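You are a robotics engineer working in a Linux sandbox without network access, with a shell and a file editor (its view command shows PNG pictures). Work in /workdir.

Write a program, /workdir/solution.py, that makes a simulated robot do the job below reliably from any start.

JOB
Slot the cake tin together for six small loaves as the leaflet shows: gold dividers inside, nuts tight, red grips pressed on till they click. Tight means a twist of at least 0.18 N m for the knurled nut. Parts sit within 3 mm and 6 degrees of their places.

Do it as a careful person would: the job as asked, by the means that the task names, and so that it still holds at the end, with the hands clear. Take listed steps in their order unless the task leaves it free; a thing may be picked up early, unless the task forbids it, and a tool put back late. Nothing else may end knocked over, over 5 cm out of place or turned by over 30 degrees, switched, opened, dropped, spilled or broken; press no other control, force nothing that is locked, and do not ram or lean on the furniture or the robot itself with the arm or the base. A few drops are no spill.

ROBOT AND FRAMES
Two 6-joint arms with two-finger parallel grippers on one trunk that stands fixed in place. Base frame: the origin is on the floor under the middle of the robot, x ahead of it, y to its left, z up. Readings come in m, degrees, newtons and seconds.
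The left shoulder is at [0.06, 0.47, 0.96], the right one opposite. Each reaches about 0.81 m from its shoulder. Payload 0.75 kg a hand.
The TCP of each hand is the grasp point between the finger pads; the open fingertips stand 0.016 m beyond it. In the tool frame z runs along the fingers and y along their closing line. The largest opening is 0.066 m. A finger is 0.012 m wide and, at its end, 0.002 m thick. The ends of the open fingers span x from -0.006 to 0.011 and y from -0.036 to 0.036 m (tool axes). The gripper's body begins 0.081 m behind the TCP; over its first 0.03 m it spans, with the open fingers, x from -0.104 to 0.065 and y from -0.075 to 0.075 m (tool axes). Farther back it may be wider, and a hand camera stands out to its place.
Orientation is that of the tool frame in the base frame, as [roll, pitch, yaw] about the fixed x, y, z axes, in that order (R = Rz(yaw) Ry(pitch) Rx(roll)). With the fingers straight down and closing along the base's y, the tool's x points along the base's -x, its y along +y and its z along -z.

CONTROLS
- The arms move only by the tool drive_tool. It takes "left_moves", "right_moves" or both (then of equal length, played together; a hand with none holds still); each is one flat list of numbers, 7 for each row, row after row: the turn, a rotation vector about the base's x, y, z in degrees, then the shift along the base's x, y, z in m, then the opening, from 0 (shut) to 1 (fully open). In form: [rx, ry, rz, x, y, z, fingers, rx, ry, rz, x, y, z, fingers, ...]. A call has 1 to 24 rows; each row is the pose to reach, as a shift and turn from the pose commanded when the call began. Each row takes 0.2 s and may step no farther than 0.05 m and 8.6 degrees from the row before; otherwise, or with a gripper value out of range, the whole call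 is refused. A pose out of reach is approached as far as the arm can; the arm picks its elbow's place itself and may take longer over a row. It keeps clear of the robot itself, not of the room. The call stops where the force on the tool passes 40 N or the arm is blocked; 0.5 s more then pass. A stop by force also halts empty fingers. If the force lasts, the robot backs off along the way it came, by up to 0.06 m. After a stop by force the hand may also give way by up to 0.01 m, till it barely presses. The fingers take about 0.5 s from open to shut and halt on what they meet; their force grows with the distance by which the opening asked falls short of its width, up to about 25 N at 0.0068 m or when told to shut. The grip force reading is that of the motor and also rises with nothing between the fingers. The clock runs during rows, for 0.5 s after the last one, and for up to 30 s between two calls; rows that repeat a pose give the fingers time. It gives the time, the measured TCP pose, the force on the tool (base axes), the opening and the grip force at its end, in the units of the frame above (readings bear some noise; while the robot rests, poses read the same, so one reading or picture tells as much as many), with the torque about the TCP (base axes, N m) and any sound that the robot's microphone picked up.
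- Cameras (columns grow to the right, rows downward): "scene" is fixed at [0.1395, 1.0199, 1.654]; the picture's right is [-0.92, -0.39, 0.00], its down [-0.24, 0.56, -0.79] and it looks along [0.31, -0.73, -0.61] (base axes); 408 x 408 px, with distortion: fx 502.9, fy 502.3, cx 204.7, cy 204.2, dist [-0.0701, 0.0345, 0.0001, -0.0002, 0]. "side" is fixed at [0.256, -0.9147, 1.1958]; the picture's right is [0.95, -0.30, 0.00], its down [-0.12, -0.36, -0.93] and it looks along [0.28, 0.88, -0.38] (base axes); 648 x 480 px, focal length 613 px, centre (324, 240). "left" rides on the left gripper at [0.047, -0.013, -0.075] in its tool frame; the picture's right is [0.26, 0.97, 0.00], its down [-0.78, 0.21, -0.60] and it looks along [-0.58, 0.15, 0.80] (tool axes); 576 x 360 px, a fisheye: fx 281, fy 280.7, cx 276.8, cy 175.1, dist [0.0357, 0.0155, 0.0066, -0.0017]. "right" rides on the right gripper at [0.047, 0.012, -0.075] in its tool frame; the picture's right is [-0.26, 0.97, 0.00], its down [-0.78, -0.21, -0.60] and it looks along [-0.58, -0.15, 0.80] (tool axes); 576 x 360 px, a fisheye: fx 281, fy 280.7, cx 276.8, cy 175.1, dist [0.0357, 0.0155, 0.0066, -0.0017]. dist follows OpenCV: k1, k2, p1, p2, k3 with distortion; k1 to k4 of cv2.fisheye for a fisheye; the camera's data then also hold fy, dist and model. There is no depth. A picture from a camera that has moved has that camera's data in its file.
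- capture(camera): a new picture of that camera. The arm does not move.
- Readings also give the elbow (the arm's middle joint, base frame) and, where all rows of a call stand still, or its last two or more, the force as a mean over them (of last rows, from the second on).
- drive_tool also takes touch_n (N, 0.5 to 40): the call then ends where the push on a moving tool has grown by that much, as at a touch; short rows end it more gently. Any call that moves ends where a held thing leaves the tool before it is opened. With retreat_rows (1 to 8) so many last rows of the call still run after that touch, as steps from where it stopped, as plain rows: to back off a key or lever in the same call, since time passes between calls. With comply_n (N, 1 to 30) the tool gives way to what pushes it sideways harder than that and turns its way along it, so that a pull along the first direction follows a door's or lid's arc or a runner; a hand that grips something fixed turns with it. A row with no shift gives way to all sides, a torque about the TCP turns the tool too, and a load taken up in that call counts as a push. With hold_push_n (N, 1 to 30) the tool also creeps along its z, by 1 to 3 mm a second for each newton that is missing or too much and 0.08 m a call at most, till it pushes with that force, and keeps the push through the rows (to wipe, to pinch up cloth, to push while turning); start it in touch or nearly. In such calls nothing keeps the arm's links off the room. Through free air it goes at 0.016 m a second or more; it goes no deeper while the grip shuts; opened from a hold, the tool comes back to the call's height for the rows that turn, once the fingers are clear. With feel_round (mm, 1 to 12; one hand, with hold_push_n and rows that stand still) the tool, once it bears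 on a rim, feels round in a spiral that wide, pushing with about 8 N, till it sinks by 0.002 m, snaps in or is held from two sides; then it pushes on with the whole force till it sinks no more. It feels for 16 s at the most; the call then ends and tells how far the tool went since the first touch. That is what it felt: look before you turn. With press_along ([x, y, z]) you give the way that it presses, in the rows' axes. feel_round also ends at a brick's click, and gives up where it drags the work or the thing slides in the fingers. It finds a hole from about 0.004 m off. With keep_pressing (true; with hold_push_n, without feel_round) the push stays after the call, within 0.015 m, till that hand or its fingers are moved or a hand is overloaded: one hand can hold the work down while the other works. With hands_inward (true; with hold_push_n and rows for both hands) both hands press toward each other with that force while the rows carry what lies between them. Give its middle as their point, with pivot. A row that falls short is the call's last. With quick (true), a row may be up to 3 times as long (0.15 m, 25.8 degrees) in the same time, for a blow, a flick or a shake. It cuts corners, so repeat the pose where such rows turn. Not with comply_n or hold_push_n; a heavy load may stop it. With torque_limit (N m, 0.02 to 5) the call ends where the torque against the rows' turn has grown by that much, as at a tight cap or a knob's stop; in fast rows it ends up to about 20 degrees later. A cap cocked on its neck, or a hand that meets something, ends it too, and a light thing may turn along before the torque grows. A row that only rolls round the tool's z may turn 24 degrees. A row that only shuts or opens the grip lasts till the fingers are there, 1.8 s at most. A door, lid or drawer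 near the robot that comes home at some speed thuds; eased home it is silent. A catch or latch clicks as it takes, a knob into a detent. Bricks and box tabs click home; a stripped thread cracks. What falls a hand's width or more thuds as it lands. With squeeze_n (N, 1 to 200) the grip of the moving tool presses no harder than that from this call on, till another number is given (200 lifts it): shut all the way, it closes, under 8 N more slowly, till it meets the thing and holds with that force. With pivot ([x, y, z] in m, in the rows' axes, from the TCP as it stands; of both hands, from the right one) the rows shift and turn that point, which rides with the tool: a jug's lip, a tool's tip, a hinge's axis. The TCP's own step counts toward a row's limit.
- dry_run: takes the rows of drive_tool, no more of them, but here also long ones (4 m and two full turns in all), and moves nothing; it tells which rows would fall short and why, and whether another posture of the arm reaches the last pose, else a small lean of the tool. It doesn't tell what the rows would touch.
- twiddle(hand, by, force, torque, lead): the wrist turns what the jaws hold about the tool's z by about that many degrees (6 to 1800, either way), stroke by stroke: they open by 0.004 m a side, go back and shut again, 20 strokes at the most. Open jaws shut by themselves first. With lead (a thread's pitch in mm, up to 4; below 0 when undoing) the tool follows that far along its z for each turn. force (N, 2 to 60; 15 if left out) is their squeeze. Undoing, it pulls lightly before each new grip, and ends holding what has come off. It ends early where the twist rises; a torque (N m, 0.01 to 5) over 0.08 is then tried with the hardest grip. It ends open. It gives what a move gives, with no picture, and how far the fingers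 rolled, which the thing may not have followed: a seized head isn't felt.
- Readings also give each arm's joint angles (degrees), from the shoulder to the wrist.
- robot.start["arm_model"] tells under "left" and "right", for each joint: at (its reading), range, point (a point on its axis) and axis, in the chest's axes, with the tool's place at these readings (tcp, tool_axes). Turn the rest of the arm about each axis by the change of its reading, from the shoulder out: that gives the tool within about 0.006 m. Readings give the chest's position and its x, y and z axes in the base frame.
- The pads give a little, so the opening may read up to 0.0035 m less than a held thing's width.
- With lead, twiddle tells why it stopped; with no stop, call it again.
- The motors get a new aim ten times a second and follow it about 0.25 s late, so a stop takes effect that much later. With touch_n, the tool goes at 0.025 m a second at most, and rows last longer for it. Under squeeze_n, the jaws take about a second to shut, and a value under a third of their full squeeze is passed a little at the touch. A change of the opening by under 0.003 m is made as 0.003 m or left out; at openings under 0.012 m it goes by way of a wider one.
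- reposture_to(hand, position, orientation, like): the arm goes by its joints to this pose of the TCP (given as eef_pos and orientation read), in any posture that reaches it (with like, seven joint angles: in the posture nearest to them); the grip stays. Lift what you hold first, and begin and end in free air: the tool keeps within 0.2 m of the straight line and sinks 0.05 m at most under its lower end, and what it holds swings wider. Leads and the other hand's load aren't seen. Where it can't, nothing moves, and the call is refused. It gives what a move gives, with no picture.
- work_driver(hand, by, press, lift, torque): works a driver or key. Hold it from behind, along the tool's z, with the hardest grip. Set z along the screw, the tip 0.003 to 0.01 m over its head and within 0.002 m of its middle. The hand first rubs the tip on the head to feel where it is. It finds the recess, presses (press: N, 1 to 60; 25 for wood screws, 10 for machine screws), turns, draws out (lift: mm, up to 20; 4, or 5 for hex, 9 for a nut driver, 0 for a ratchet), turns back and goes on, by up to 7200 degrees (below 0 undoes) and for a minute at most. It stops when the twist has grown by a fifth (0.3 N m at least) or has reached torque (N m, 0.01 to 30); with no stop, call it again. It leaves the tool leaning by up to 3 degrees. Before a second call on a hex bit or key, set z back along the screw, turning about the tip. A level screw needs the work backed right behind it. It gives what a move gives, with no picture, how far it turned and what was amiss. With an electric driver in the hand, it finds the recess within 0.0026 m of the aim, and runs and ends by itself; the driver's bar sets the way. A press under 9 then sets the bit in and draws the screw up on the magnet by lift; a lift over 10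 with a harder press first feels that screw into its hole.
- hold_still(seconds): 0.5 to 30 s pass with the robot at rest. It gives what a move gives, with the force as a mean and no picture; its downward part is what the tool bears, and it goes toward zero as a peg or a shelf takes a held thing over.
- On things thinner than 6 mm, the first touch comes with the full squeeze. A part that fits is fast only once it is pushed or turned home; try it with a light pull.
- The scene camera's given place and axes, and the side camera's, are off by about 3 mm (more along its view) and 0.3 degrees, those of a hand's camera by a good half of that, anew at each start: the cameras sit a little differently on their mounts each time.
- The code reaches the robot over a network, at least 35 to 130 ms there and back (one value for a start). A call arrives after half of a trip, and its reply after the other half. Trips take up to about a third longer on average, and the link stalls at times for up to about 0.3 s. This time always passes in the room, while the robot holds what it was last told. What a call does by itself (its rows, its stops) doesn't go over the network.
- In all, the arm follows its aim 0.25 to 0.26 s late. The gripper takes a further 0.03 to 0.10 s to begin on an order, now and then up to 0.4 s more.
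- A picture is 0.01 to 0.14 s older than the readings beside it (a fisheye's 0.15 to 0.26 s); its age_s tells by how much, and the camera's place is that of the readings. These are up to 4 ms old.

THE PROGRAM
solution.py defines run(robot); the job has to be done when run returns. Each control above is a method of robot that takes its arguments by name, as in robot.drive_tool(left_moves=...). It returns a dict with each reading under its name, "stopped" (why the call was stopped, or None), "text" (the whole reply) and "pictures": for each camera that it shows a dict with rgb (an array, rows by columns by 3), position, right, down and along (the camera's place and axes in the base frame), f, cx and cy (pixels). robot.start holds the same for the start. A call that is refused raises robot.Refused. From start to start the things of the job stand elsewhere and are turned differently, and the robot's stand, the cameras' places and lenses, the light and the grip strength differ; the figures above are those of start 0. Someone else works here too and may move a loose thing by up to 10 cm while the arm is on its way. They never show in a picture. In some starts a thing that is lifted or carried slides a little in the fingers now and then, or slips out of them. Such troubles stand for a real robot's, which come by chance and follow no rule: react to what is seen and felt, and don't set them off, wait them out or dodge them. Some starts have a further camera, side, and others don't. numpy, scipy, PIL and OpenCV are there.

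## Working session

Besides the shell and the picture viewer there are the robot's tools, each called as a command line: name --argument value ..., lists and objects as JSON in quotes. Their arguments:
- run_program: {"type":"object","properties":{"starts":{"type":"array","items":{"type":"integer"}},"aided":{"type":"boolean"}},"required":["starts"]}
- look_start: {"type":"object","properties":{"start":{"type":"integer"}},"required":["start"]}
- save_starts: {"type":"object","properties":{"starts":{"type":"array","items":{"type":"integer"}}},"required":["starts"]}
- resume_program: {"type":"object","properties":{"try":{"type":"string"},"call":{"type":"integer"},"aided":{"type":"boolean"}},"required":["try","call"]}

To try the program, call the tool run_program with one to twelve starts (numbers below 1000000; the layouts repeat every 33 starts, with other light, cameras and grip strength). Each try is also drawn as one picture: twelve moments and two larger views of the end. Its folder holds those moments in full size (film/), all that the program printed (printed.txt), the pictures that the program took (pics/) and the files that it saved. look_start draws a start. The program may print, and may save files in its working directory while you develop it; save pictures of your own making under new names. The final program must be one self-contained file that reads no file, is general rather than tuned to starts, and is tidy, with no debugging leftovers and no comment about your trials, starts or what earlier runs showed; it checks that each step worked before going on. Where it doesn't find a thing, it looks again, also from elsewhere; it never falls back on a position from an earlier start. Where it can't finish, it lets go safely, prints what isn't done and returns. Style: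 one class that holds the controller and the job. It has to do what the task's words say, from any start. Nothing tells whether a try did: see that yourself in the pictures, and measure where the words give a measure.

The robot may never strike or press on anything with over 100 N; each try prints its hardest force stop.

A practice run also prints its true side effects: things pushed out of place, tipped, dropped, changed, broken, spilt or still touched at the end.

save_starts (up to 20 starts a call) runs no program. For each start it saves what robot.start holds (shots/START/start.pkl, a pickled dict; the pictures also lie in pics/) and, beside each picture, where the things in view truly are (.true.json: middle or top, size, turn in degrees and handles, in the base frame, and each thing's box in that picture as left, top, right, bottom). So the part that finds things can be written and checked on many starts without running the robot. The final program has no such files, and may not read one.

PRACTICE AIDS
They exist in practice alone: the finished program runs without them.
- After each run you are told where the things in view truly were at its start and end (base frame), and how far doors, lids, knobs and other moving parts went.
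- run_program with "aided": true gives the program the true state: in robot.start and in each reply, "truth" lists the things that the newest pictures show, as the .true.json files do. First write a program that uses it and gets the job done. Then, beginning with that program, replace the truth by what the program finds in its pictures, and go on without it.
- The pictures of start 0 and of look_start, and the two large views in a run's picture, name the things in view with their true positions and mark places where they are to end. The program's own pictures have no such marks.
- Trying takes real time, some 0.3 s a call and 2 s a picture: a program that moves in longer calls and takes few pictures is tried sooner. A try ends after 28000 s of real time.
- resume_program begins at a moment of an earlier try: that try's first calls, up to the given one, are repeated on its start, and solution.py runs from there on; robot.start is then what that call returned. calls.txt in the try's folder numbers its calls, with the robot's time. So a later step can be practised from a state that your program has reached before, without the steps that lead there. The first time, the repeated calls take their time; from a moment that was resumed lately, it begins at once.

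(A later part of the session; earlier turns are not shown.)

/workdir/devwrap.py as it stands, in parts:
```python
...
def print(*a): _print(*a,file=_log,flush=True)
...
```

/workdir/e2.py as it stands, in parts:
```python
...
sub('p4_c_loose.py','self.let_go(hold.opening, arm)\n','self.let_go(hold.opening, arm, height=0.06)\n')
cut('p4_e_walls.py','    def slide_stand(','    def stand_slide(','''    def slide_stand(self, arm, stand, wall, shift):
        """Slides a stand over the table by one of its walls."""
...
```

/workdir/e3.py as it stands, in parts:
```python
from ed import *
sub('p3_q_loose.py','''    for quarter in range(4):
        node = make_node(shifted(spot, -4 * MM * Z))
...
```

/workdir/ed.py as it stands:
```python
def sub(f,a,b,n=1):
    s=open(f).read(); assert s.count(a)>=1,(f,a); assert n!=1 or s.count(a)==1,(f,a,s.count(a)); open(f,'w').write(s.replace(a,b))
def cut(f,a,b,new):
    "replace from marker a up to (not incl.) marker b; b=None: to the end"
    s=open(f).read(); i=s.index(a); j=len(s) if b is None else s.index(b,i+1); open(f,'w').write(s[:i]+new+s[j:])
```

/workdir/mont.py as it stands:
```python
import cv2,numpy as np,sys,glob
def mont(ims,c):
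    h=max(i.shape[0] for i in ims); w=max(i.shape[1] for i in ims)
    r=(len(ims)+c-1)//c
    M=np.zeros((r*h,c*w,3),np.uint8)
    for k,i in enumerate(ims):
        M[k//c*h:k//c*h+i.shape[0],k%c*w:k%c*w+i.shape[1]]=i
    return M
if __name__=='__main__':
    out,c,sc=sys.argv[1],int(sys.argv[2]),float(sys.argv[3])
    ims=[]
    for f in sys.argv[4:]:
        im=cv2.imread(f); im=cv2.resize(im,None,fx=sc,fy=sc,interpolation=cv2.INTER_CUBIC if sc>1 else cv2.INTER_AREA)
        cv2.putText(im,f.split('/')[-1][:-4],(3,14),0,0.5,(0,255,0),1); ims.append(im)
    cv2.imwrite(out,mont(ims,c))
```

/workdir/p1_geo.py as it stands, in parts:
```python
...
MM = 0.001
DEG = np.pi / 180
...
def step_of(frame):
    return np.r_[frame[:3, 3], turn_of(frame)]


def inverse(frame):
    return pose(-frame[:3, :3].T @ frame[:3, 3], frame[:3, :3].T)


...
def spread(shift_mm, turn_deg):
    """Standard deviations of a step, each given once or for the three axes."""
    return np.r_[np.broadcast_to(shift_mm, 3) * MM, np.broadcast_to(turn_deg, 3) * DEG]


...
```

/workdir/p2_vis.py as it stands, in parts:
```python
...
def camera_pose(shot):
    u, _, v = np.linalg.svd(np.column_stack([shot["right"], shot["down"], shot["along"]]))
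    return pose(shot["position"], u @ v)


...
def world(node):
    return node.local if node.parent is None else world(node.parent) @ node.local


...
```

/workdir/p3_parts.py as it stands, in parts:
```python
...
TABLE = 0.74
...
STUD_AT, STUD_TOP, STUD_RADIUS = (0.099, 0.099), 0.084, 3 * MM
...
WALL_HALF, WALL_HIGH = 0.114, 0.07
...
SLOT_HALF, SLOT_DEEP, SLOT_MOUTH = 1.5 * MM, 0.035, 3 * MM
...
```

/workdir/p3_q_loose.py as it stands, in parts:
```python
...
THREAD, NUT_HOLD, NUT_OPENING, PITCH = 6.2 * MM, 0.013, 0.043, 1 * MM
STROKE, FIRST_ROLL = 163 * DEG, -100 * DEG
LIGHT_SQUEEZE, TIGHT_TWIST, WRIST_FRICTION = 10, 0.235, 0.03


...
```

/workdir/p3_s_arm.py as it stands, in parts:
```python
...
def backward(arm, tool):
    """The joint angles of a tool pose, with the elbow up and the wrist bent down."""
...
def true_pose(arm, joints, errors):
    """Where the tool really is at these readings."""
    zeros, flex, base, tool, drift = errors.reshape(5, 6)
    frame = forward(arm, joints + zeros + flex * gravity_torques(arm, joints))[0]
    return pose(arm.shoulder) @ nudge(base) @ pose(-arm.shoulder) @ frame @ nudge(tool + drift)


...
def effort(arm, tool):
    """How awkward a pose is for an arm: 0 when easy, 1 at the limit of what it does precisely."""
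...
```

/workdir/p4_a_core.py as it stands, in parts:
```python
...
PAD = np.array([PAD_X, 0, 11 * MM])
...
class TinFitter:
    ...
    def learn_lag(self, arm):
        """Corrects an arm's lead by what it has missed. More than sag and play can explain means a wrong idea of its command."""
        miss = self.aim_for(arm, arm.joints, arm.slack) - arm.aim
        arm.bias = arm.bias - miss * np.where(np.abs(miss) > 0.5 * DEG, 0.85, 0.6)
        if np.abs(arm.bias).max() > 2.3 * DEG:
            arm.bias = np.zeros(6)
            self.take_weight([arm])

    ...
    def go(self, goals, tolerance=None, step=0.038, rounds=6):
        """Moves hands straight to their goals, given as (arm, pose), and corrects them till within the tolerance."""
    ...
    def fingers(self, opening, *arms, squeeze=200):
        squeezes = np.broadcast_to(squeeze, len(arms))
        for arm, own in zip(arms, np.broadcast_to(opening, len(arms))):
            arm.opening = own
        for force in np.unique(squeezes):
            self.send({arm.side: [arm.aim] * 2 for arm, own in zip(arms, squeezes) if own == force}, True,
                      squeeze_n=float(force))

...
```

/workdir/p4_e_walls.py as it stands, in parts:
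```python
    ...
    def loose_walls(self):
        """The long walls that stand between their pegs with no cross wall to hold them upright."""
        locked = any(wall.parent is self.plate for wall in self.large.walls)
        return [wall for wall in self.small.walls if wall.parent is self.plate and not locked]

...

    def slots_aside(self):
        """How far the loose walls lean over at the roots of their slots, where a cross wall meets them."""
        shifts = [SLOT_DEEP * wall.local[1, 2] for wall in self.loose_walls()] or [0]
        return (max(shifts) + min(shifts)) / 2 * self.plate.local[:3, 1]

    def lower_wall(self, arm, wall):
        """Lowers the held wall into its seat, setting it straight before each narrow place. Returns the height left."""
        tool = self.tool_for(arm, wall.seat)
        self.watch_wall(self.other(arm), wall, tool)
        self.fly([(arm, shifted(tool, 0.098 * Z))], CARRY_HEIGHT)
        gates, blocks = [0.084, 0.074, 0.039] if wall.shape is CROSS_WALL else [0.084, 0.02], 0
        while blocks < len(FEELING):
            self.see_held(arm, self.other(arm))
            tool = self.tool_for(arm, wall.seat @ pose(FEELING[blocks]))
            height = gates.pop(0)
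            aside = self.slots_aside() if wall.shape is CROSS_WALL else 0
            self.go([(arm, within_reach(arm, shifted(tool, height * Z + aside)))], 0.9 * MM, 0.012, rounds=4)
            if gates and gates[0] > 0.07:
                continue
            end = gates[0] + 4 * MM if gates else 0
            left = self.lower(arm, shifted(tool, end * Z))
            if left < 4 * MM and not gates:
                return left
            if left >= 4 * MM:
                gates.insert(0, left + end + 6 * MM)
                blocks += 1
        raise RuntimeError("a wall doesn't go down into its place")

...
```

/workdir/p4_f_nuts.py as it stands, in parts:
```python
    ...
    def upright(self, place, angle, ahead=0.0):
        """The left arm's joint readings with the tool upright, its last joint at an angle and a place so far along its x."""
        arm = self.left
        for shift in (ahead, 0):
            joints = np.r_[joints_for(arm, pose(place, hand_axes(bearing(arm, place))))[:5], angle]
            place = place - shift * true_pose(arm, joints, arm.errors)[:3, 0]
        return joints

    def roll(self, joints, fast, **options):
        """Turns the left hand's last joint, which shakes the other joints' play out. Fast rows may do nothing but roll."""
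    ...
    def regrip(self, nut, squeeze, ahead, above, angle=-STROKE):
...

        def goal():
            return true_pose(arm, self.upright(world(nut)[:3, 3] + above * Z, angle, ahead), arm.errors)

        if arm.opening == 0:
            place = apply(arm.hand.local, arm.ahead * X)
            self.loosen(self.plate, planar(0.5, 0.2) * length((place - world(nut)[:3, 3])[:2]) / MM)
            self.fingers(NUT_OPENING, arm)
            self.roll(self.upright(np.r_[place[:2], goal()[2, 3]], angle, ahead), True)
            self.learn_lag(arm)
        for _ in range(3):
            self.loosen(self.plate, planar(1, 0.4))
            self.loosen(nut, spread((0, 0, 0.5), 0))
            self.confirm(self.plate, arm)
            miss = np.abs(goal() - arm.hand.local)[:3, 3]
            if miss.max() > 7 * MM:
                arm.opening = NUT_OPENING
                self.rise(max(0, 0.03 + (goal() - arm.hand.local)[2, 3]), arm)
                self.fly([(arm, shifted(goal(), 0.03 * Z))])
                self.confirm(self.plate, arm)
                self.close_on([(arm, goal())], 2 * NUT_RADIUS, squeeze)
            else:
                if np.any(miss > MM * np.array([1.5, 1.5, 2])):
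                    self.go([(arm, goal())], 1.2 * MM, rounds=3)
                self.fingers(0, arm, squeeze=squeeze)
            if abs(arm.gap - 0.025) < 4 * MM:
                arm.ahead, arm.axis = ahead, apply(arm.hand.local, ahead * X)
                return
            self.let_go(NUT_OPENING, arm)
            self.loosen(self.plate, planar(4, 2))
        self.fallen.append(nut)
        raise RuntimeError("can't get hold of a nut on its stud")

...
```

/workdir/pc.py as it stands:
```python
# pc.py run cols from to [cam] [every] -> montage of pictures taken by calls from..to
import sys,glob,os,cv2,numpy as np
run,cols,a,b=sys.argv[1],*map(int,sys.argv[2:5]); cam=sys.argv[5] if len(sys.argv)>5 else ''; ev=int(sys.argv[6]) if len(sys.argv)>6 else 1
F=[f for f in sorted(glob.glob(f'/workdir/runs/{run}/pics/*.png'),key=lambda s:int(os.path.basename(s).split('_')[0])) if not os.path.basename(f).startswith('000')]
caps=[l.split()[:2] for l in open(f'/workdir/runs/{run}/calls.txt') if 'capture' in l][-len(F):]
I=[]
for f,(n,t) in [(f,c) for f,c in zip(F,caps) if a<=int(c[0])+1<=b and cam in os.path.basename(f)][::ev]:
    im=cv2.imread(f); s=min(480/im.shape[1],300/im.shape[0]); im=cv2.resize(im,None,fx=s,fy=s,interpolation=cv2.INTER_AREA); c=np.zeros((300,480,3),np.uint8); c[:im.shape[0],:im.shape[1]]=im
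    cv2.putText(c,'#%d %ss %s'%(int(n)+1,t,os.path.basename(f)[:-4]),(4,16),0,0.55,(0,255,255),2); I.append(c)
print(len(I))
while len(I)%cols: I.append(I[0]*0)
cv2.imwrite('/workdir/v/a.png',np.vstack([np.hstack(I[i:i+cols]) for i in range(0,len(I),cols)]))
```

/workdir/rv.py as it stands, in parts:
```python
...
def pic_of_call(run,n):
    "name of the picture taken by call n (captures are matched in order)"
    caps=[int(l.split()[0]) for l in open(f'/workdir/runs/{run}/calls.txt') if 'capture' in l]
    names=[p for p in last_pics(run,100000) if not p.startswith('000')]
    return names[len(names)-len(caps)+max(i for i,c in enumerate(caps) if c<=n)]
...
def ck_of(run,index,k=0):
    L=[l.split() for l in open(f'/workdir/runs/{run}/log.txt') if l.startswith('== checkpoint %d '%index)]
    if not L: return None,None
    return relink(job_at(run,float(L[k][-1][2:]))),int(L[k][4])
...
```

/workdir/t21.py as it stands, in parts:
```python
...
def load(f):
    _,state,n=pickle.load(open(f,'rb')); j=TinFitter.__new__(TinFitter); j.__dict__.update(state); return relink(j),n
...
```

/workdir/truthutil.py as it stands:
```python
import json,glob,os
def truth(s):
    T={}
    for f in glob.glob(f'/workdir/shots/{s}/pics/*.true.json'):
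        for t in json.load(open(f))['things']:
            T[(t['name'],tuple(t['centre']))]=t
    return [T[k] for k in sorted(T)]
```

View /workdir/v/a.png

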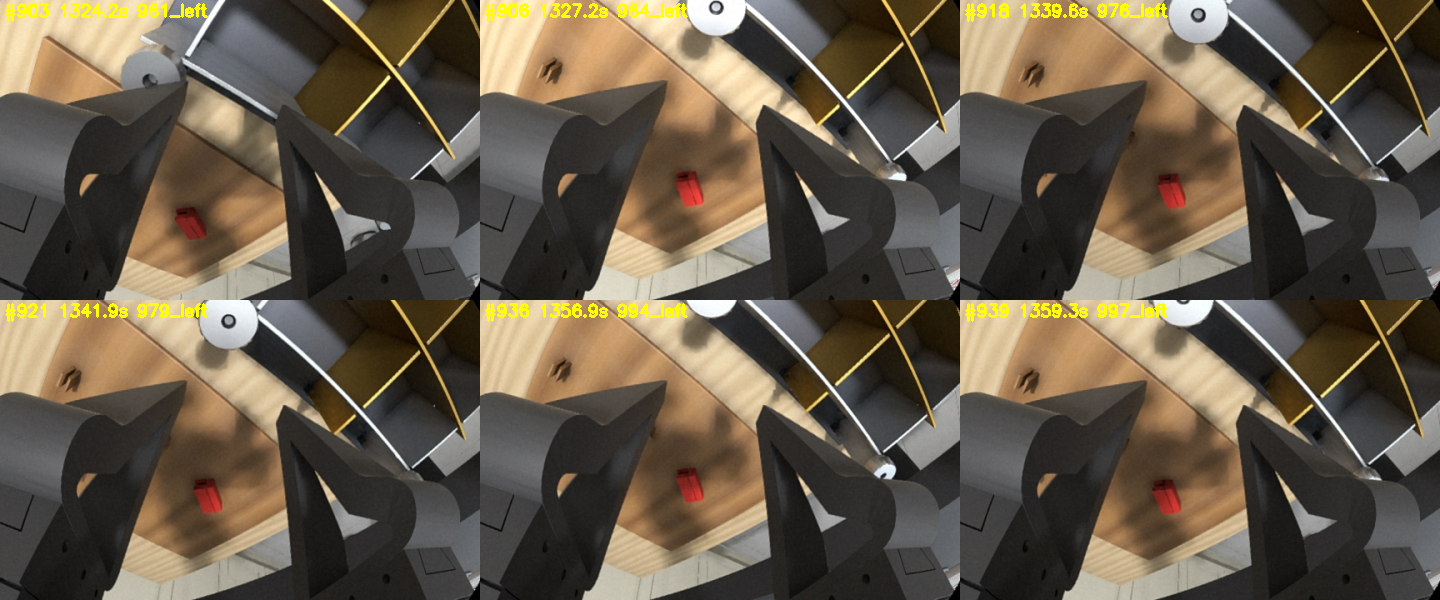

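```bash
cd /workdir; sed -n 18,26p runs/062_start86/log.txt | cut -c1-220; python pc.py 062_start86 4 222 272; cat p3_parts.py | head -90
```

```text
== checkpoint 4 call 278 t=374
 426s #334 !! RuntimeError end_walls:2706/place_walls:2258/place_wall:2238/lower_wall:2832/lower_wall:2219
Trouble: a wall doesn't go down into its place
 432s #340 recovered [ 2.2  0.7 -0. ] y-0.1 t0
== checkpoint 4 call 341 t=434
 462s #371 lowered left -0.8 in 25 calls seat err 0.0 [ 0.1  0.4 -0.8  0.1 -0.2 -0.2] t0 []
 504s #407 lowered left -0.1 in 22 calls seat err 0.0 [-0.3  0.5 -0.5  0.1 -0.1 -0.2] t0 []
== checkpoint 5 call 408 t=506
 547s #445 lowered left -0.7 in 22 calls seat err 0.0 [-0.3 -0.2 -0.5  0.  -0.  -0. ] t0 []
13

# --------------------------------------------------------------- the parts

TABLE = 0.74
PLATE_HALF, PLATE_THICK, WALL_FOOT = 0.12, 2.5 * MM, 3.8 * MM
STUD_AT, STUD_TOP, STUD_RADIUS = (0.099, 0.099), 0.084, 3 * MM
PEG_AT, PEG_HIGH = 0.108, 18 * MM
WALL_HALF, WALL_HIGH = 0.114, 0.07
LONG_ROWS, CROSS_ROWS = (-0.09, 0.0, 0.09), (-0.09, -0.03, 0.03, 0.09)
SLOT_HALF, SLOT_DEEP, SLOT_MOUTH = 1.5 * MM, 0.035, 3 * MM
BOARD_THICK, CLIP_LONG = 8 * MM, 16 * MM
NUT_SEAT = 0.0813
SWEEP = 0.177  # room that the plate needs to turn


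def wall_shape(slots, upward):
    """A wall along x, standing on its origin."""
    half, gap = MM * Y, SLOT_HALF + SLOT_MOUTH
    cut, whole, out = (WALL_HIGH, 0, Z) if upward else (0, WALL_HIGH, -Z)
    root = cut - out[2] * SLOT_DEEP
    lines = [line((-WALL_HALF + MM, 0, whole), (WALL_HALF - MM, 0, whole), half, -out, 0.5 if upward else 1)]
    lines += [line((end * WALL_HALF, 0, MM), (end * WALL_HALF, 0, WALL_HIGH - MM), half, end * X) for end in (-1, 1)]
    for slot in slots:
        lines.append(line((slot, 0, root + out[2] * MM), (slot, 0, cut - out[2] * 4 * MM), half, strip=SLOT_HALF * X))
    boxes = [((-WALL_HALF, -MM, min(root, whole)), (WALL_HALF, MM, max(root, whole)))]
    ends = [-WALL_HALF - SLOT_HALF, *slots, WALL_HALF + SLOT_HALF]
    for a, b in zip(ends, ends[1:]):
        lines.append(line((a + gap, 0, cut), (b - gap, 0, cut), half, out, 1 if upward else 0.5))
        boxes.append(((a + SLOT_HALF, -MM, min(root, cut)), (b - SLOT_HALF, MM, max(root, cut))))
    return make_shape(lines, boxes)


def wall_seat(row, crossing):
    """The place of a wall on the plate."""
    return flat(row, 0, WALL_FOOT, 90 * DEG) if crossing else flat(0, row, WALL_FOOT)


def plate_shape():
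    """The floor plate, on the table under its origin; the side walls run along x."""
    slab = (-PLATE_HALF, -PLATE_HALF, 0), (PLATE_HALF, PLATE_HALF, PLATE_THICK)
    lines, boxes = sheet_rim(*slab, 2, warmth=1), [slab]
    for x in (-PEG_AT, PEG_AT):
        for y in LONG_ROWS:
            for side in (-3.5 * MM, 3.5 * MM):
                peg = (x - 4 * MM, y + side - 2 * MM, PLATE_THICK), (x + 4 * MM, y + side + 2 * MM, PEG_HIGH)
                boxes.append(peg)
    rods = [(i * STUD_AT[0], j * STUD_AT[1], 4 * MM, STUD_TOP - MM, STUD_RADIUS, 1.0) for i in (-1, 1) for j in (-1, 1)]
    return make_shape(lines, boxes, rods)


def stand_shape(half, rows, clip_at):
    """A stand, on the table under its origin, with clips for walls that run along x."""
    board = (-half[0], -half[1], 0), (half[0], half[1], BOARD_THICK)
    lines, boxes = sheet_rim(*board, 2, trust=0.7), [board]
    for y in rows:
        for x in (-clip_at, clip_at):
            boxes.append(((x - CLIP_LONG / 2, y - 5 * MM, BOARD_THICK), (x + CLIP_LONG / 2, y + 5 * MM, 0.028)))
    return make_shape(lines, boxes)


LONG_WALL, CROSS_WALL = wall_shape(CROSS_ROWS, True), wall_shape(LONG_ROWS, False)
PLATE = plate_shape()
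SMALL_ROWS, LARGE_ROWS = (0.02, 0.075, 0.13), (-0.09, -0.03, 0.03, 0.09)
SMALL_STAND, LARGE_STAND = stand_shape((0.135, 0.16), SMALL_ROWS, 0.06), stand_shape((0.16, 0.135), LARGE_ROWS, 0.05)


def off_board(frame, shape, place):
    """How far a place lies outside the outline of a stand's board or the plate, and the way out in its axes."""
    local = apply(inverse(frame), place)[:2]
    beyond = np.abs(local) - shape.boxes[0, 1, :2]
    return length(beyond) if beyond.min() > 0 else beyond.max(), np.sign(local) * (beyond == beyond.max())


def seen_colours(views, points, solids):
    """The logarithms of the colours that each view shows at some points; not a number where it can't see them."""
    colours = []
    for view in views:
        camera = world(view.node)
        pixels = project(view.shot, apply(inverse(camera), points))
        seen = (in_picture(view.shot, pixels) & (pick_up(view.free, pixels[None])[0] > 0.99)
                & ~hidden(camera[:3, 3], points, solids + view.solids))
        colours.append(np.where(seen[:, None], np.log(pick_up(view.smooth, pixels[None])[0] + 10), np.nan))
    return np.array(colours)


def peg_darkness(views, frame, solids):
    """How much darker than the plate beside them the two middle pairs of pegs look, if the plate lies so."""
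    found = []
    for x in (-PEG_AT, PEG_AT):
        pegs = [(x, y * MM, z * MM) for y in (-3.5, 3.5) for z in (4, 8, 12)]
```

View /workdir/v/a.png

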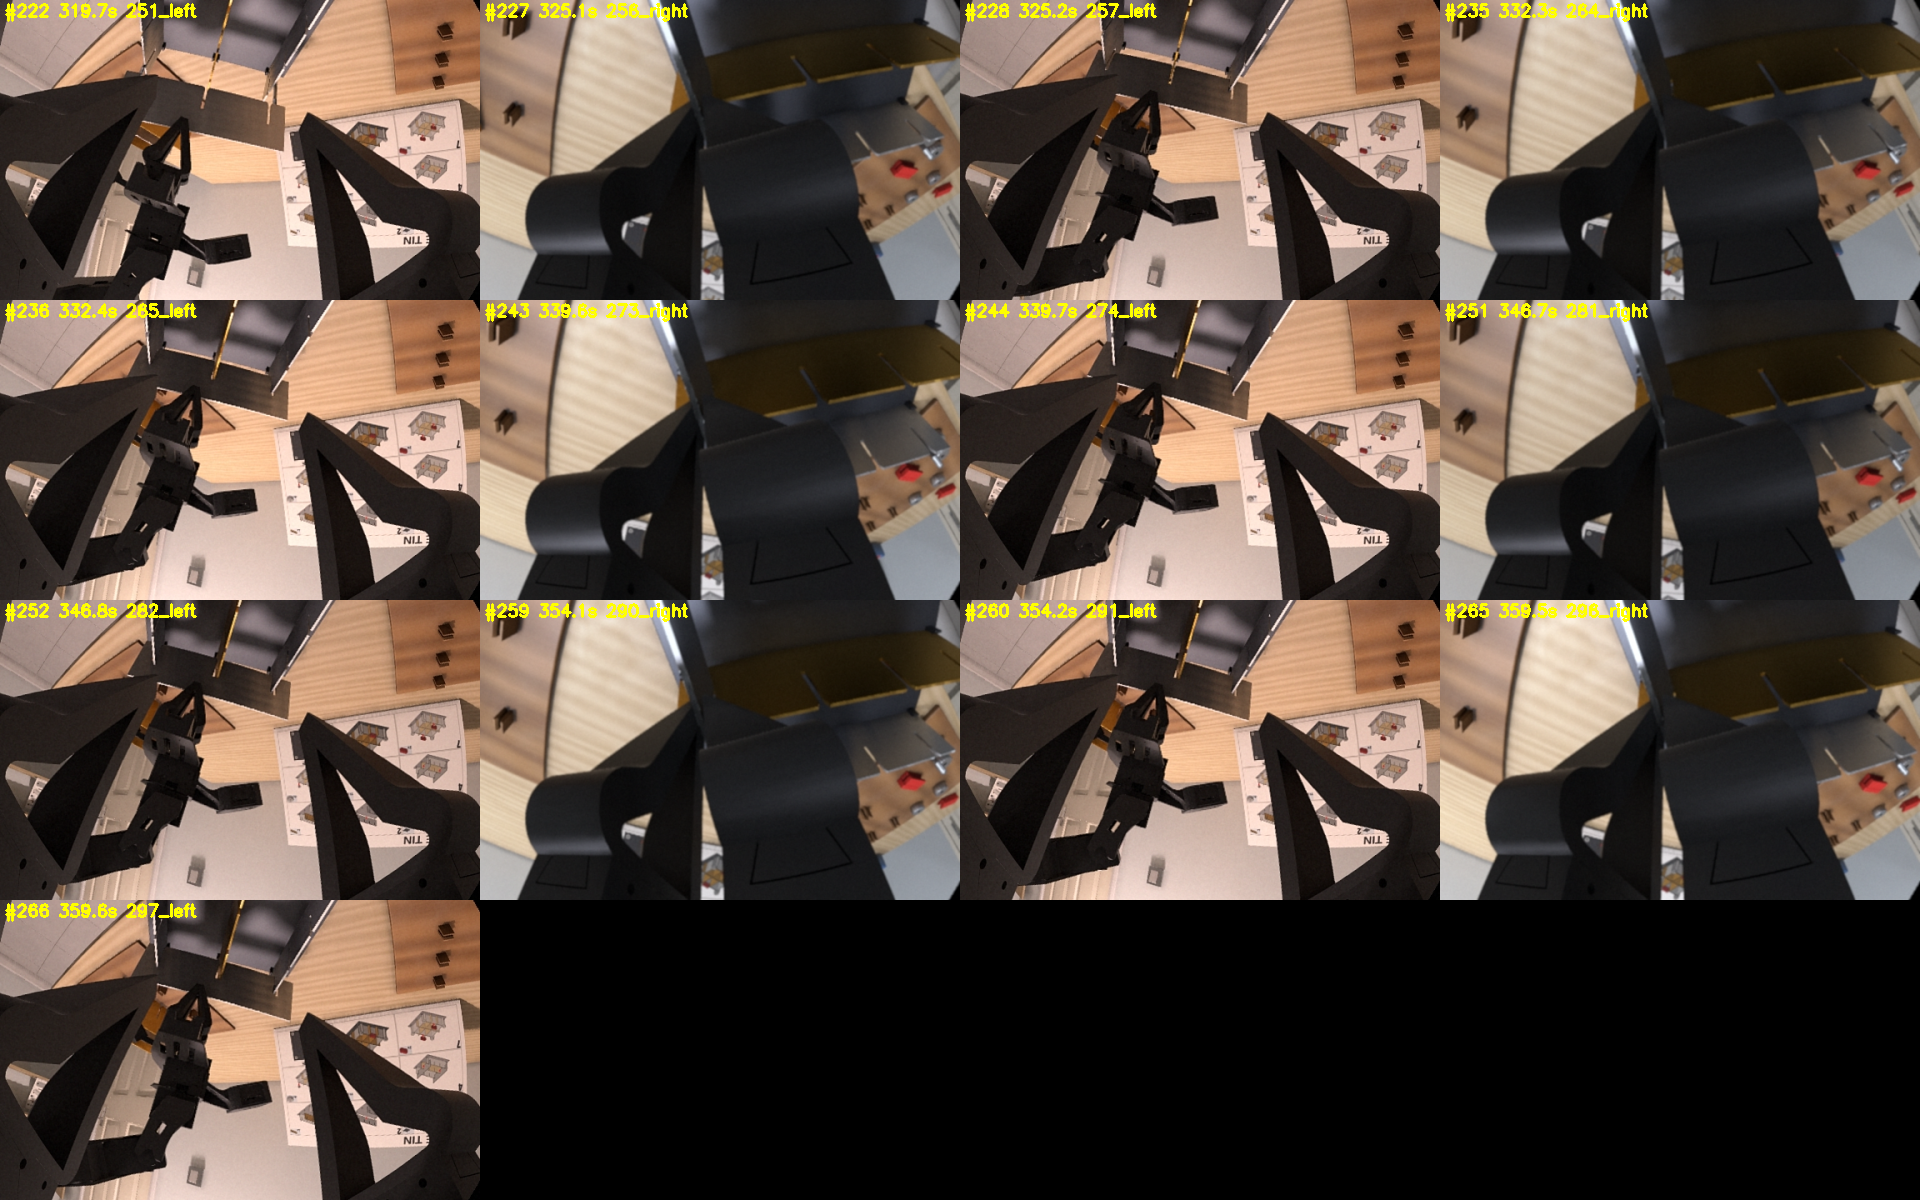

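```bash
cd /workdir; cat > t27.py <<'E'
from rv import *
np.set_printoptions(precision=1,suppress=True)
run='062_start86'
for k in (0,1,2):
    j,n=ck_of(run,4,k); R=j.right
    print(n,'pad',(step_of(R.pad.local)-np.r_[PAD,0,0,0])/spread(1,1),[ (step_of(inverse(w.seat)@w.local)/spread(1,1)) for w in j.small.walls])
j,n=ck_of(run,4,1); R=j.right; w=R.held
caps=[int(l.split()[0]) for l in open(f'/workdir/runs/{run}/calls.txt') if 'capture' in l]
for c in caps:
    if 215<c<372 and 'right' in (name:=pic_of_call(run,c)):
        s=json.load(open(f'/workdir/runs/{run}/pics/{name}.json')); r=camera_pose(s)@inverse(R.given); R.hand.local=true_pose(R,backward(R,r),R.errors)
        print(c,name,step_of(inverse(j.plate.local@w.seat)@world(w))/spread(1,1))
E
python t27.py; python - <<'E'
import cv2,numpy as np
P='/workdir/runs/062_start86/pics/'
I=[cv2.resize(cv2.imread(P+n+'_left.png')[0:170,140:400],None,fx=3.5,fy=3.5,interpolation=cv2.INTER_CUBIC) for n in ('257','265','274','297')]
I=[(255*(i/255)**0.6).astype(np.uint8) for i in I]
cv2.imwrite('/workdir/v/b.png',np.vstack([np.hstack(I[:2]),np.hstack(I[2:])]))
E
```

```text
203 pad [0. 0. 0. 0. 0. 0.] [array([-0. ,  0.7, -0.5,  4.2, -0.2, -0.1]), array([ 0.3, -0.2, -0. ,  0.3, -0. , -0. ]), array([-2.3,  0.6, -0.4,  5.7,  0. , -0. ])]
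278 pad [-1.6  0.2  1.1 -0.  -5.8 -0.2] [array([-0.2,  0.4, -0.5,  0.3, -0.2, -0.1]), array([ 0.5, -0.4, -0.8, -0.2, -0. ,  0.2]), array([-1.7,  0.5, -0.4,  5.5,  0. , -0. ])]
341 pad [ -0.5   0.2   0.2   0.  -19.4  -0.1] [array([-0.3,  0.4, -0.5, -4.9, -0.1, -0.1]), array([ 0.4, -0.4, -0.8, -7.7, -0. ,  0.2]), array([-1.2,  0.5, -0.6,  2. , -0. , -0.1])]
217 246_right [ 2.3  1.1 99.3 -0.  -6.2 -1. ]
220 250_right [-2.   1.5 84.5 -0.  -5.8 -0.9]
226 256_right [ 0.3  2.  43.7 -0.2 -5.7 -0.9]
234 264_right [ 3.   0.1 34.5  0.  -6.8 -1. ]
242 273_right [ 2.8  0.5 29.8  0.1 -6.5 -1.2]
250 281_right [ 2.2  1.7 29.1 -0.1 -5.4 -0.9]
258 290_right [ 2.7 -0.5 28.4 -0.1 -3.8 -0.4]
264 296_right [ 3.5 -0.5 27.8  0.  -2.5 -0.3]
281 314_right [ 1.3 -1.3 97.9 -0.1 -0.4 -0.2]
287 320_right [-3.4  0.9 82.  -0.   2.7 -0.1]
293 326_right [-2.8  0.1 39.2  0.1  3.5 -0.1]
300 334_right [-1.4 -0.3 25.2 -0.1  3.3  0.3]
305 339_right [-4.2 -0.3 24.1 -0.   5.4  0.1]
313 347_right [-5.3  0.5 24.   0.   6.8 -0. ]
321 355_right [-7.1 -0.4 23.4  0.2  8.9  0.1]
329 364_right [-9.  -0.2 23.3  0.2 11.1  0.1]
344 380_right [-23.7   0.1  93.4   0.1  13.6   0.2]
348 384_right [-30.1   0.9  77.8  -0.   15.6   0. ]
357 393_right [-13.3  -0.   37.    0.1  15.5   0.1]
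371 408_right [-27.7   1.6  54.5   0.3  16.2   0.3]
```

View /workdir/v/b.png

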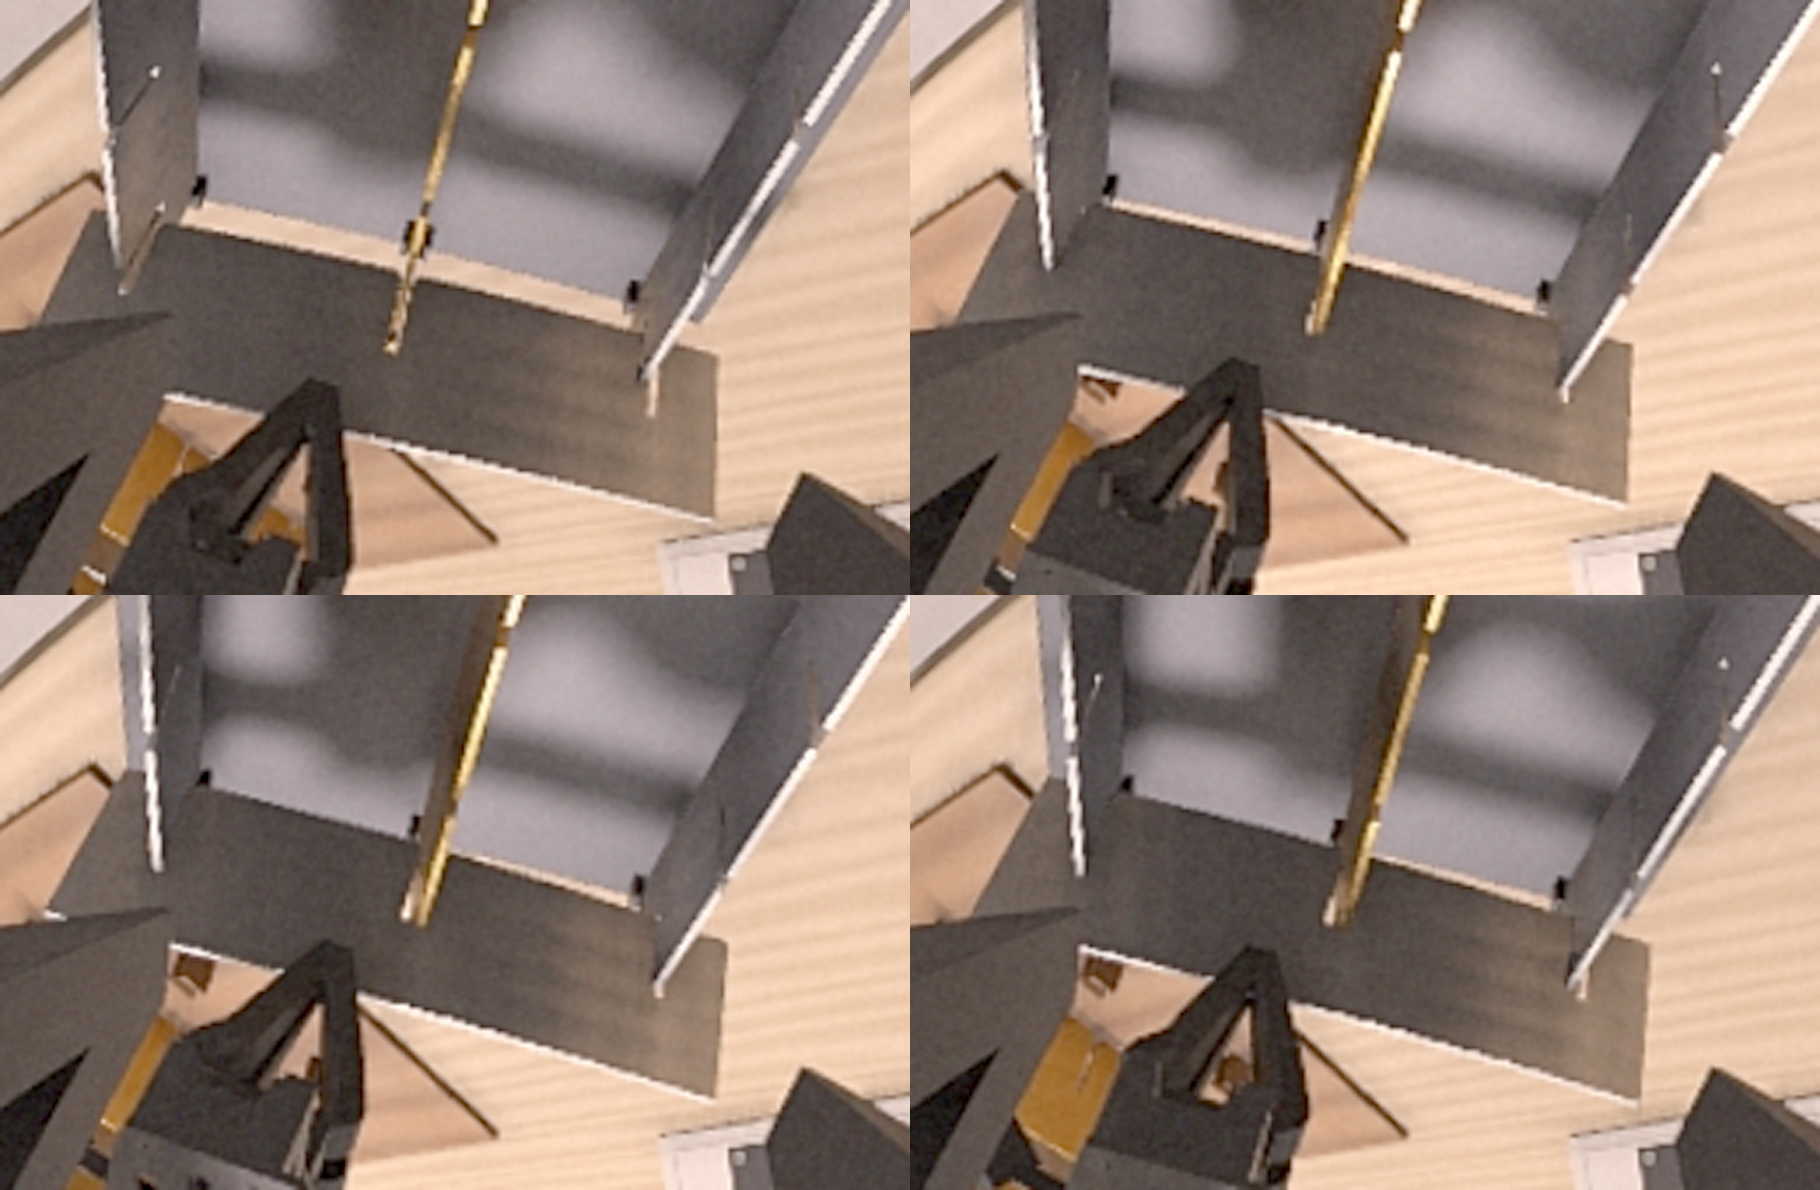

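```bash
cd /workdir; for r in $(ls runs | grep -E "^0(5[1-9]|6)"); do [ -f runs/$r/log.txt ] && echo $r $(grep -E " press " runs/$r/log.txt | awk '{printf "%s/%s/%s ", substr($4,1,1),$6,$10}') '|' $(grep -c "lower left [5-9]" runs/$r/log.txt) misses '|' $(grep -E "lowered left" runs/$r/log.txt | awk '{printf "%s ", $7}'); done; sed -n 1,134p p4_c_loose.py
```

```text
051_start37 T/9/8 T/7/2 | 9 misses | 19 19 20 22 40 26 21 27
051_start41 T/8/17 T/7/34 | 1 misses | 20 22 22 61 25 27 28
051_start43 | 10 misses | 20 23 22 34 25 24 25
051_start44 T/5/11 T/6/4 | 6 misses | 19 20 16 22 26 26 23
051_start47 | 0 misses | 19 22 23 23 41 24 28
051_start49 | 0 misses | 23 20 21 19 25 27 23 25
051_start50 T/4/4 T/4/33 | 0 misses | 21 19 20 22 26 21 26 25
051_start55 | 0 misses | 22 23 22 24 23 27 25
051_start58 | 0 misses | 21 22 20 28 24 27 23
051_start64 | 0 misses | 20 21 21 20 50 25 24 27
052_start43 | 0 misses |
053_start47 | 0 misses |
054_start47 | 0 misses |
055_start47 | 0 misses |
056_start47 | 0 misses |
057_start37 | 1 misses |
058_start47 | 0 misses |
059_start47 | 0 misses |
060_start37 T/5/9 T/7/4 | 4 misses |
062_start43 T/2/1 F/12/30 F/12/33 F/14/32 F/12/33 F/13/39 F/11/34 F/12/35 T/14/34 | 16 misses | 19 22 19 24 28 25 27
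062_start47 T/5/13 T/6/34 | 1 misses | 18 22 22 23 26 25 25 28
062_start49 T/5/32 T/5/4 | 1 misses | 19 17 16 30 19 24 25
062_start55 T/7/33 T/6/32 | 1 misses | 21 24 27 19 27 20 22 28
062_start58 T/6/1 T/6/34 | 0 misses | 23 23 18 23 20 24 26
062_start64 T/3/33 T/5/20 | 0 misses | 18 21 22 23 27 24 22 27
062_start77 T/4/16 T/3/0 | 2 misses | 21 22 23 44 48 27 28
062_start81 T/9/11 T/4/34 | 3 misses | 18 23 23 26 22 25 28
062_start84 T/4/17 T/6/32 | 0 misses | 18 22 23 24 24 25 22
062_start86 T/5/1 T/6/34 | 0 misses | 19 21 20 25 22 22 22

    # ---- nuts and grips that lie loose

    def holds_at(self, arm, point, depth, opening, headings, leans, *unwanted):
        """The ways of pinching a point for which the hand has reach and room, each with its cost."""
        points, holds = self.obstacles(*unwanted), []
        points = points[length(points - point) < 0.28]
        for heading, lean in product(headings, leans):
            tool = pinch(point, hand_axes(heading, lean * DEG), depth)
            tips = apply(tool, list(product((8 * MM, -2.3 * MM), (-opening / 2, opening / 2), [TIP])))
            raised = max(0, *((TABLE + BOARD_THICK + 2 * MM - tip[2]) * (self.board_edge(tip)[0] < 2 * MM) for tip in tips))
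            tool = shifted(tool, raised * Z)
            strain = effort(arm, tool)
            if strain <= 1:
                fingers, body = room(tool, opening, points, TABLE + BOARD_THICK)
                if fingers > 1.5 * MM and body > 5 * MM:
                    swing = abs(wrap(heading - bearing(arm, point)))
                    cost = strain ** 2 + abs(lean) / 60 + swing / 4 + 3 * MM / fingers + 6 * MM / body + raised / (3 * MM)
                    holds.append(Record(tool=tool, lean=lean, opening=opening, raised=raised, cost=cost))
        return holds

    def part_holds(self, part, leans, by_ends=True):
        """The ways in which the left hand can take a loose nut or grip."""
        frame = world(part)
        place = frame[:3, 3]
        if part.name == "nut":
            width, depth = 2 * NUT_RADIUS, 4 * MM
            headings = np.arange(12) * 30 * DEG if part.flat else self.board_edge(place)[1] + np.array([0, np.pi])
        else:
            width, depth = 2 * GRIP_HALF[0 if by_ends else 1], 5 * MM
            headings = yaw_of(frame) + np.array([0, np.pi]) + by_ends * np.pi / 2
        holds = self.holds_at(self.left, place, depth, width + 0.014, headings, leans, part)
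        for hold in holds:
            hold.width = width
        return holds

    def hover(self, tool):
        """A pose over this one of the left hand, from which its camera sees what the fingers point at."""
        way, points = tool[:3, 2] / tool[2, 2] if tool[2, 0] < 0 else Z, self.obstacles()
        for height in (0.06, 0.08, 0.1, 0.12):
            over = within_reach(self.left, shifted(tool, height * way))
            if min(room(over, OPEN, points, TABLE)) > 0.012:
                break
        return over

    def part_near(self, name, place):
        return next((part for part in self.parts(name) if length(world(part)[:3, 3] - place) < 0.02), None)

    def look_again(self, part, tool):
        """Looks at a loose part from over a pose of the left hand, and searches if it has gone. Returns it if it is there."""
        arm, place = self.left, world(part)[:3, 3]
        arm.opening = OPEN
        self.fly([(arm, self.hover(tool))])
        self.loose = without(self.loose, part)
        self.note_loose(self.look(arm).views[0], place[:2] - 0.045, place[:2] + 0.045)
        if self.part_near(part.name, place) is None:
            self.search_loose(place)
        return self.part_near(part.name, place)

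    def take(self, part, choose):
        """Takes a loose part with the hold that `choose` picks for it. Returns that hold, or None."""
        arm, hold = self.left, choose(part)
        for _ in range(3):
            part = hold and self.look_again(part, hold.tool)
            hold = part and choose(part)
            if hold is None:
                return None
            if np.all(np.array(apart(arm.hand.local, self.hover(hold.tool))) < (0.022, 20 * DEG)):
                break
        else:
            self.fly([(arm, self.hover(hold.tool))])
        arm.opening = hold.opening
        if not self.close_on([(arm, hold.tool)], hold.width):
            self.let_go(hold.opening, arm, height=0.06)
            self.look_again(part, hold.tool)
            return None
        frame = inverse(arm.hand.local) @ world(part)
        self.hold(arm, part, shifted(frame, -frame[1, 3] * Y))
        part.shape = TAKEN_NUT if part.name == "nut" else part.shape
        self.rise(0.03, arm, step=0.015)
        return hold

    def free_spots(self, part):
        """Places on the small stand's board with the most room around them, and near the left arm."""
        others = [body for body in without(self.bodies + self.loose, part, self.small) if body is not self.left.held]
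        points = np.vstack([apply(world(body), body.shape.points) for body in others])[:, :2]
        spots = apply(self.small.local, [(x, y, BOARD_THICK) for x in np.linspace(-0.105, 0.105, 8)
                                         for y in np.linspace(-0.13, -0.03, 5)])
        merit = [min(length(points - spot[:2]).min(), 0.055) - 0.15 * max(length(spot - self.left.shoulder), 0.5)
                 for spot in spots]
        return spots[np.argsort(merit)[::-1][:6]]

    def puts(self, part, opening, leans):
        """The ways in which the left hand can set a nut or a grip down on a free spot."""
        height, depth = (0.011, 5 * MM) if part.name == "grip" else (NUT_HALF, 4 * MM)
        return [put for spot in self.free_spots(part) for put in self.holds_at(
            self.left, spot + height * Z, depth, opening, bearing(self.left, spot) + np.arange(-90, 91, 45) * DEG, leans, part)]

    def move_part(self, part):
        """Moves a loose part to a free spot on the board; a grip is also rolled towards standing on its slot."""
        leans = range(0, 49, 8) if part.name == "nut" else range(-36, 49, 6)

        def choose(seen):
            holds = self.part_holds(seen, leans)
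            puts = self.puts(seen, holds[0].opening, leans) if holds else []
            pairs = [(hold.cost + put.cost + roll_cost(self.left, seen, put.tool @ inverse(hold.tool) @ world(seen)),
                      hold, put) for hold in holds for put in puts]
            if not pairs:
                return None
            _, hold, hold.put = min(pairs, key=lambda pair: pair[0])
            return hold

        hold = self.take(part, choose)
        if hold is not None:
            self.set_down(self.left, hold.put.tool, hold.opening)
        return hold is not None

    def set_down(self, arm, tool, opening):
        """Sets the held nut or grip on the board, with the hand near this pose, and sees how it has come to lie."""
        part = arm.held
        low = apply(tool @ inverse(arm.hand.local) @ world(part), part.shape.points)[:, 2].min()
        tool = shifted(tool, (TABLE + BOARD_THICK + MM - low) * Z)
        self.carry(arm, shifted(tool, 0.024 * Z))
        self.lower(arm, tool)
        hang(part, self.small)
        self.let_go(opening, arm, height=0.06)
        self.fingers(OPEN, arm)
        self.look_again(part, tool)

    def fetch(self, name, choose):
        """Takes a nut or a grip in a way that `choose` accepts, after finding or moving one where that is needed."""
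        for attempt in range(12):
            if not self.parts(name):
                self.search_loose()
```

```bash
cd /workdir; python - <<'E'
from ed import sub,cut
f='p4_f_nuts.py'
sub(f,'''            self.roll(self.upright(np.r_[place[:2], goal()[2, 3]], angle, ahead), True)
            self.learn_lag(arm)
''','''            back = self.upright(np.r_[place[:2], max(goal()[2, 3], SWING_HEIGHT)], angle, ahead)
            if self.roll(back, True)["stopped"]:
                self.roll(back, True)
            self.learn_lag(arm)
''')
sub(f,'''            miss = np.abs(goal() - arm.hand.local)[:3, 3]
            if miss.max() > 7 * MM:
''','''            if effort(arm, goal()) > 1.25 or self.right.gap < STUD_RADIUS:
                raise RuntimeError("the tin hasn't stayed still")
            miss = np.abs(goal() - arm.hand.local)[:3, 3]
            if np.any(miss > MM * np.array([7, 7, 13])):
''')
sub(f,'''                if np.any(miss > MM * np.array([1.5, 1.5, 2])):
                    self.go([(arm, goal())], 1.2 * MM, rounds=3)
                self.fingers(0, arm, squeeze=squeeze)
''','''                # The lead that short moves need against friction would be too much for the next stroke.
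                bias = arm.bias
                if np.any(miss > MM * np.array([1.5, 1.5, 2])):
                    self.go([(arm, goal())], 1.2 * MM, rounds=3)
                self.fingers(0, arm, squeeze=squeeze)
                arm.bias = bias
''')
sub('p3_q_loose.py','''STROKE, FIRST_ROLL = 163 * DEG, -100 * DEG
''','''STROKE, FIRST_ROLL = 163 * DEG, -100 * DEG
SWING_HEIGHT = TABLE + WALL_HIGH + 0.031  # of the TCP, for the open fingers to pass over the walls
''')
f='p4_e_walls.py'
cut(f,'    def slots_aside(self):','    def lower_wall(self, arm, wall):','''    def slots_aside(self, blocked):
        """Where the loose walls lean over at the roots of their slots: in between them, or at the odd one after a block."""
        shifts = [SLOT_DEEP * wall.local[1, 2] for wall in self.loose_walls()] or [0]
        odd = max(shifts, key=lambda shift: abs(shift - np.median(shifts)))
        return (odd if blocked else (max(shifts) + min(shifts)) / 2) * self.plate.local[:3, 1]

''')
E
cat ed.py; grep -n "def slots_aside" -A34 p4_e_walls.py; sed -n 1,14p p3_q_loose.py
```

```text
def sub(f,a,b,n=1):
    s=open(f).read(); assert s.count(a)>=1,(f,a); assert n!=1 or s.count(a)==1,(f,a,s.count(a)); open(f,'w').write(s.replace(a,b))
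def cut(f,a,b,new):
    "replace from marker a up to (not incl.) marker b; b=None: to the end"
    s=open(f).read(); i=s.index(a); j=len(s) if b is None else s.index(b,i+1); open(f,'w').write(s[:i]+new+s[j:])
168:    def slots_aside(self, blocked):
169-        """Where the loose walls lean over at the roots of their slots: in between them, or at the odd one after a block."""
170-        shifts = [SLOT_DEEP * wall.local[1, 2] for wall in self.loose_walls()] or [0]
171-        odd = max(shifts, key=lambda shift: abs(shift - np.median(shifts)))
172-        return (odd if blocked else (max(shifts) + min(shifts)) / 2) * self.plate.local[:3, 1]
173-
174-    def lower_wall(self, arm, wall):
175-        """Lowers the held wall into its seat, setting it straight before each narrow place. Returns the height left."""
176-        tool = self.tool_for(arm, wall.seat)
177-        self.watch_wall(self.other(arm), wall, tool)
178-        self.fly([(arm, shifted(tool, 0.098 * Z))], CARRY_HEIGHT)
179-        gates, blocks = [0.084, 0.074, 0.039] if wall.shape is CROSS_WALL else [0.084, 0.02], 0
180-        while blocks < len(FEELING):
181-            self.see_held(arm, self.other(arm))
182-            tool = self.tool_for(arm, wall.seat @ pose(FEELING[blocks]))
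183-            height = gates.pop(0)
184-            aside = self.slots_aside() if wall.shape is CROSS_WALL else 0
185-            self.go([(arm, within_reach(arm, shifted(tool, height * Z + aside)))], 0.9 * MM, 0.012, rounds=4)
186-            if gates and gates[0] > 0.07:
187-                continue
188-            end = gates[0] + 4 * MM if gates else 0
189-            left = self.lower(arm, shifted(tool, end * Z))
190-            if left < 4 * MM and not gates:
191-                return left
192-            if left >= 4 * MM:
193-                gates.insert(0, left + end + 6 * MM)
194-                blocks += 1
195-        raise RuntimeError("a wall doesn't go down into its place")
196-
197-    def seat_error(self, wall):
198-        """Looks at a wall in the tin. Returns how far its foot is off its place; slots leave a cross wall only its height."""
199-        self.look(*self.arms)
200-        feet = np.array([(-PEG_AT, 0, PEG_HIGH / 2), (PEG_AT, 0, PEG_HIGH / 2)])
201-        misses = apply(wall.local, feet) - apply(wall.seat, feet)
202-        misses[:, 2] = np.maximum(misses[:, 2], 0)


# ---------------------------------------------------------- nuts and grips

NUT_RADIUS, NUT_HALF = 13.4 * MM, 7.5 * MM
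GRIP_HALF, GRIP_ROOT = MM * np.array([22, 8, 11.5]), 2.7 * MM
THREAD, NUT_HOLD, NUT_OPENING, PITCH = 6.2 * MM, 0.013, 0.043, 1 * MM
STROKE, FIRST_ROLL = 163 * DEG, -100 * DEG
SWING_HEIGHT = TABLE + WALL_HIGH + 0.031  # of the TCP, for the open fingers to pass over the walls
LIGHT_SQUEEZE, TIGHT_TWIST, WRIST_FRICTION = 10, 0.235, 0.03


def nut_shape(on_wood):
    """A nut around its middle, with the face that shows towards z: seen from afar on the wood, or from close by."""
```

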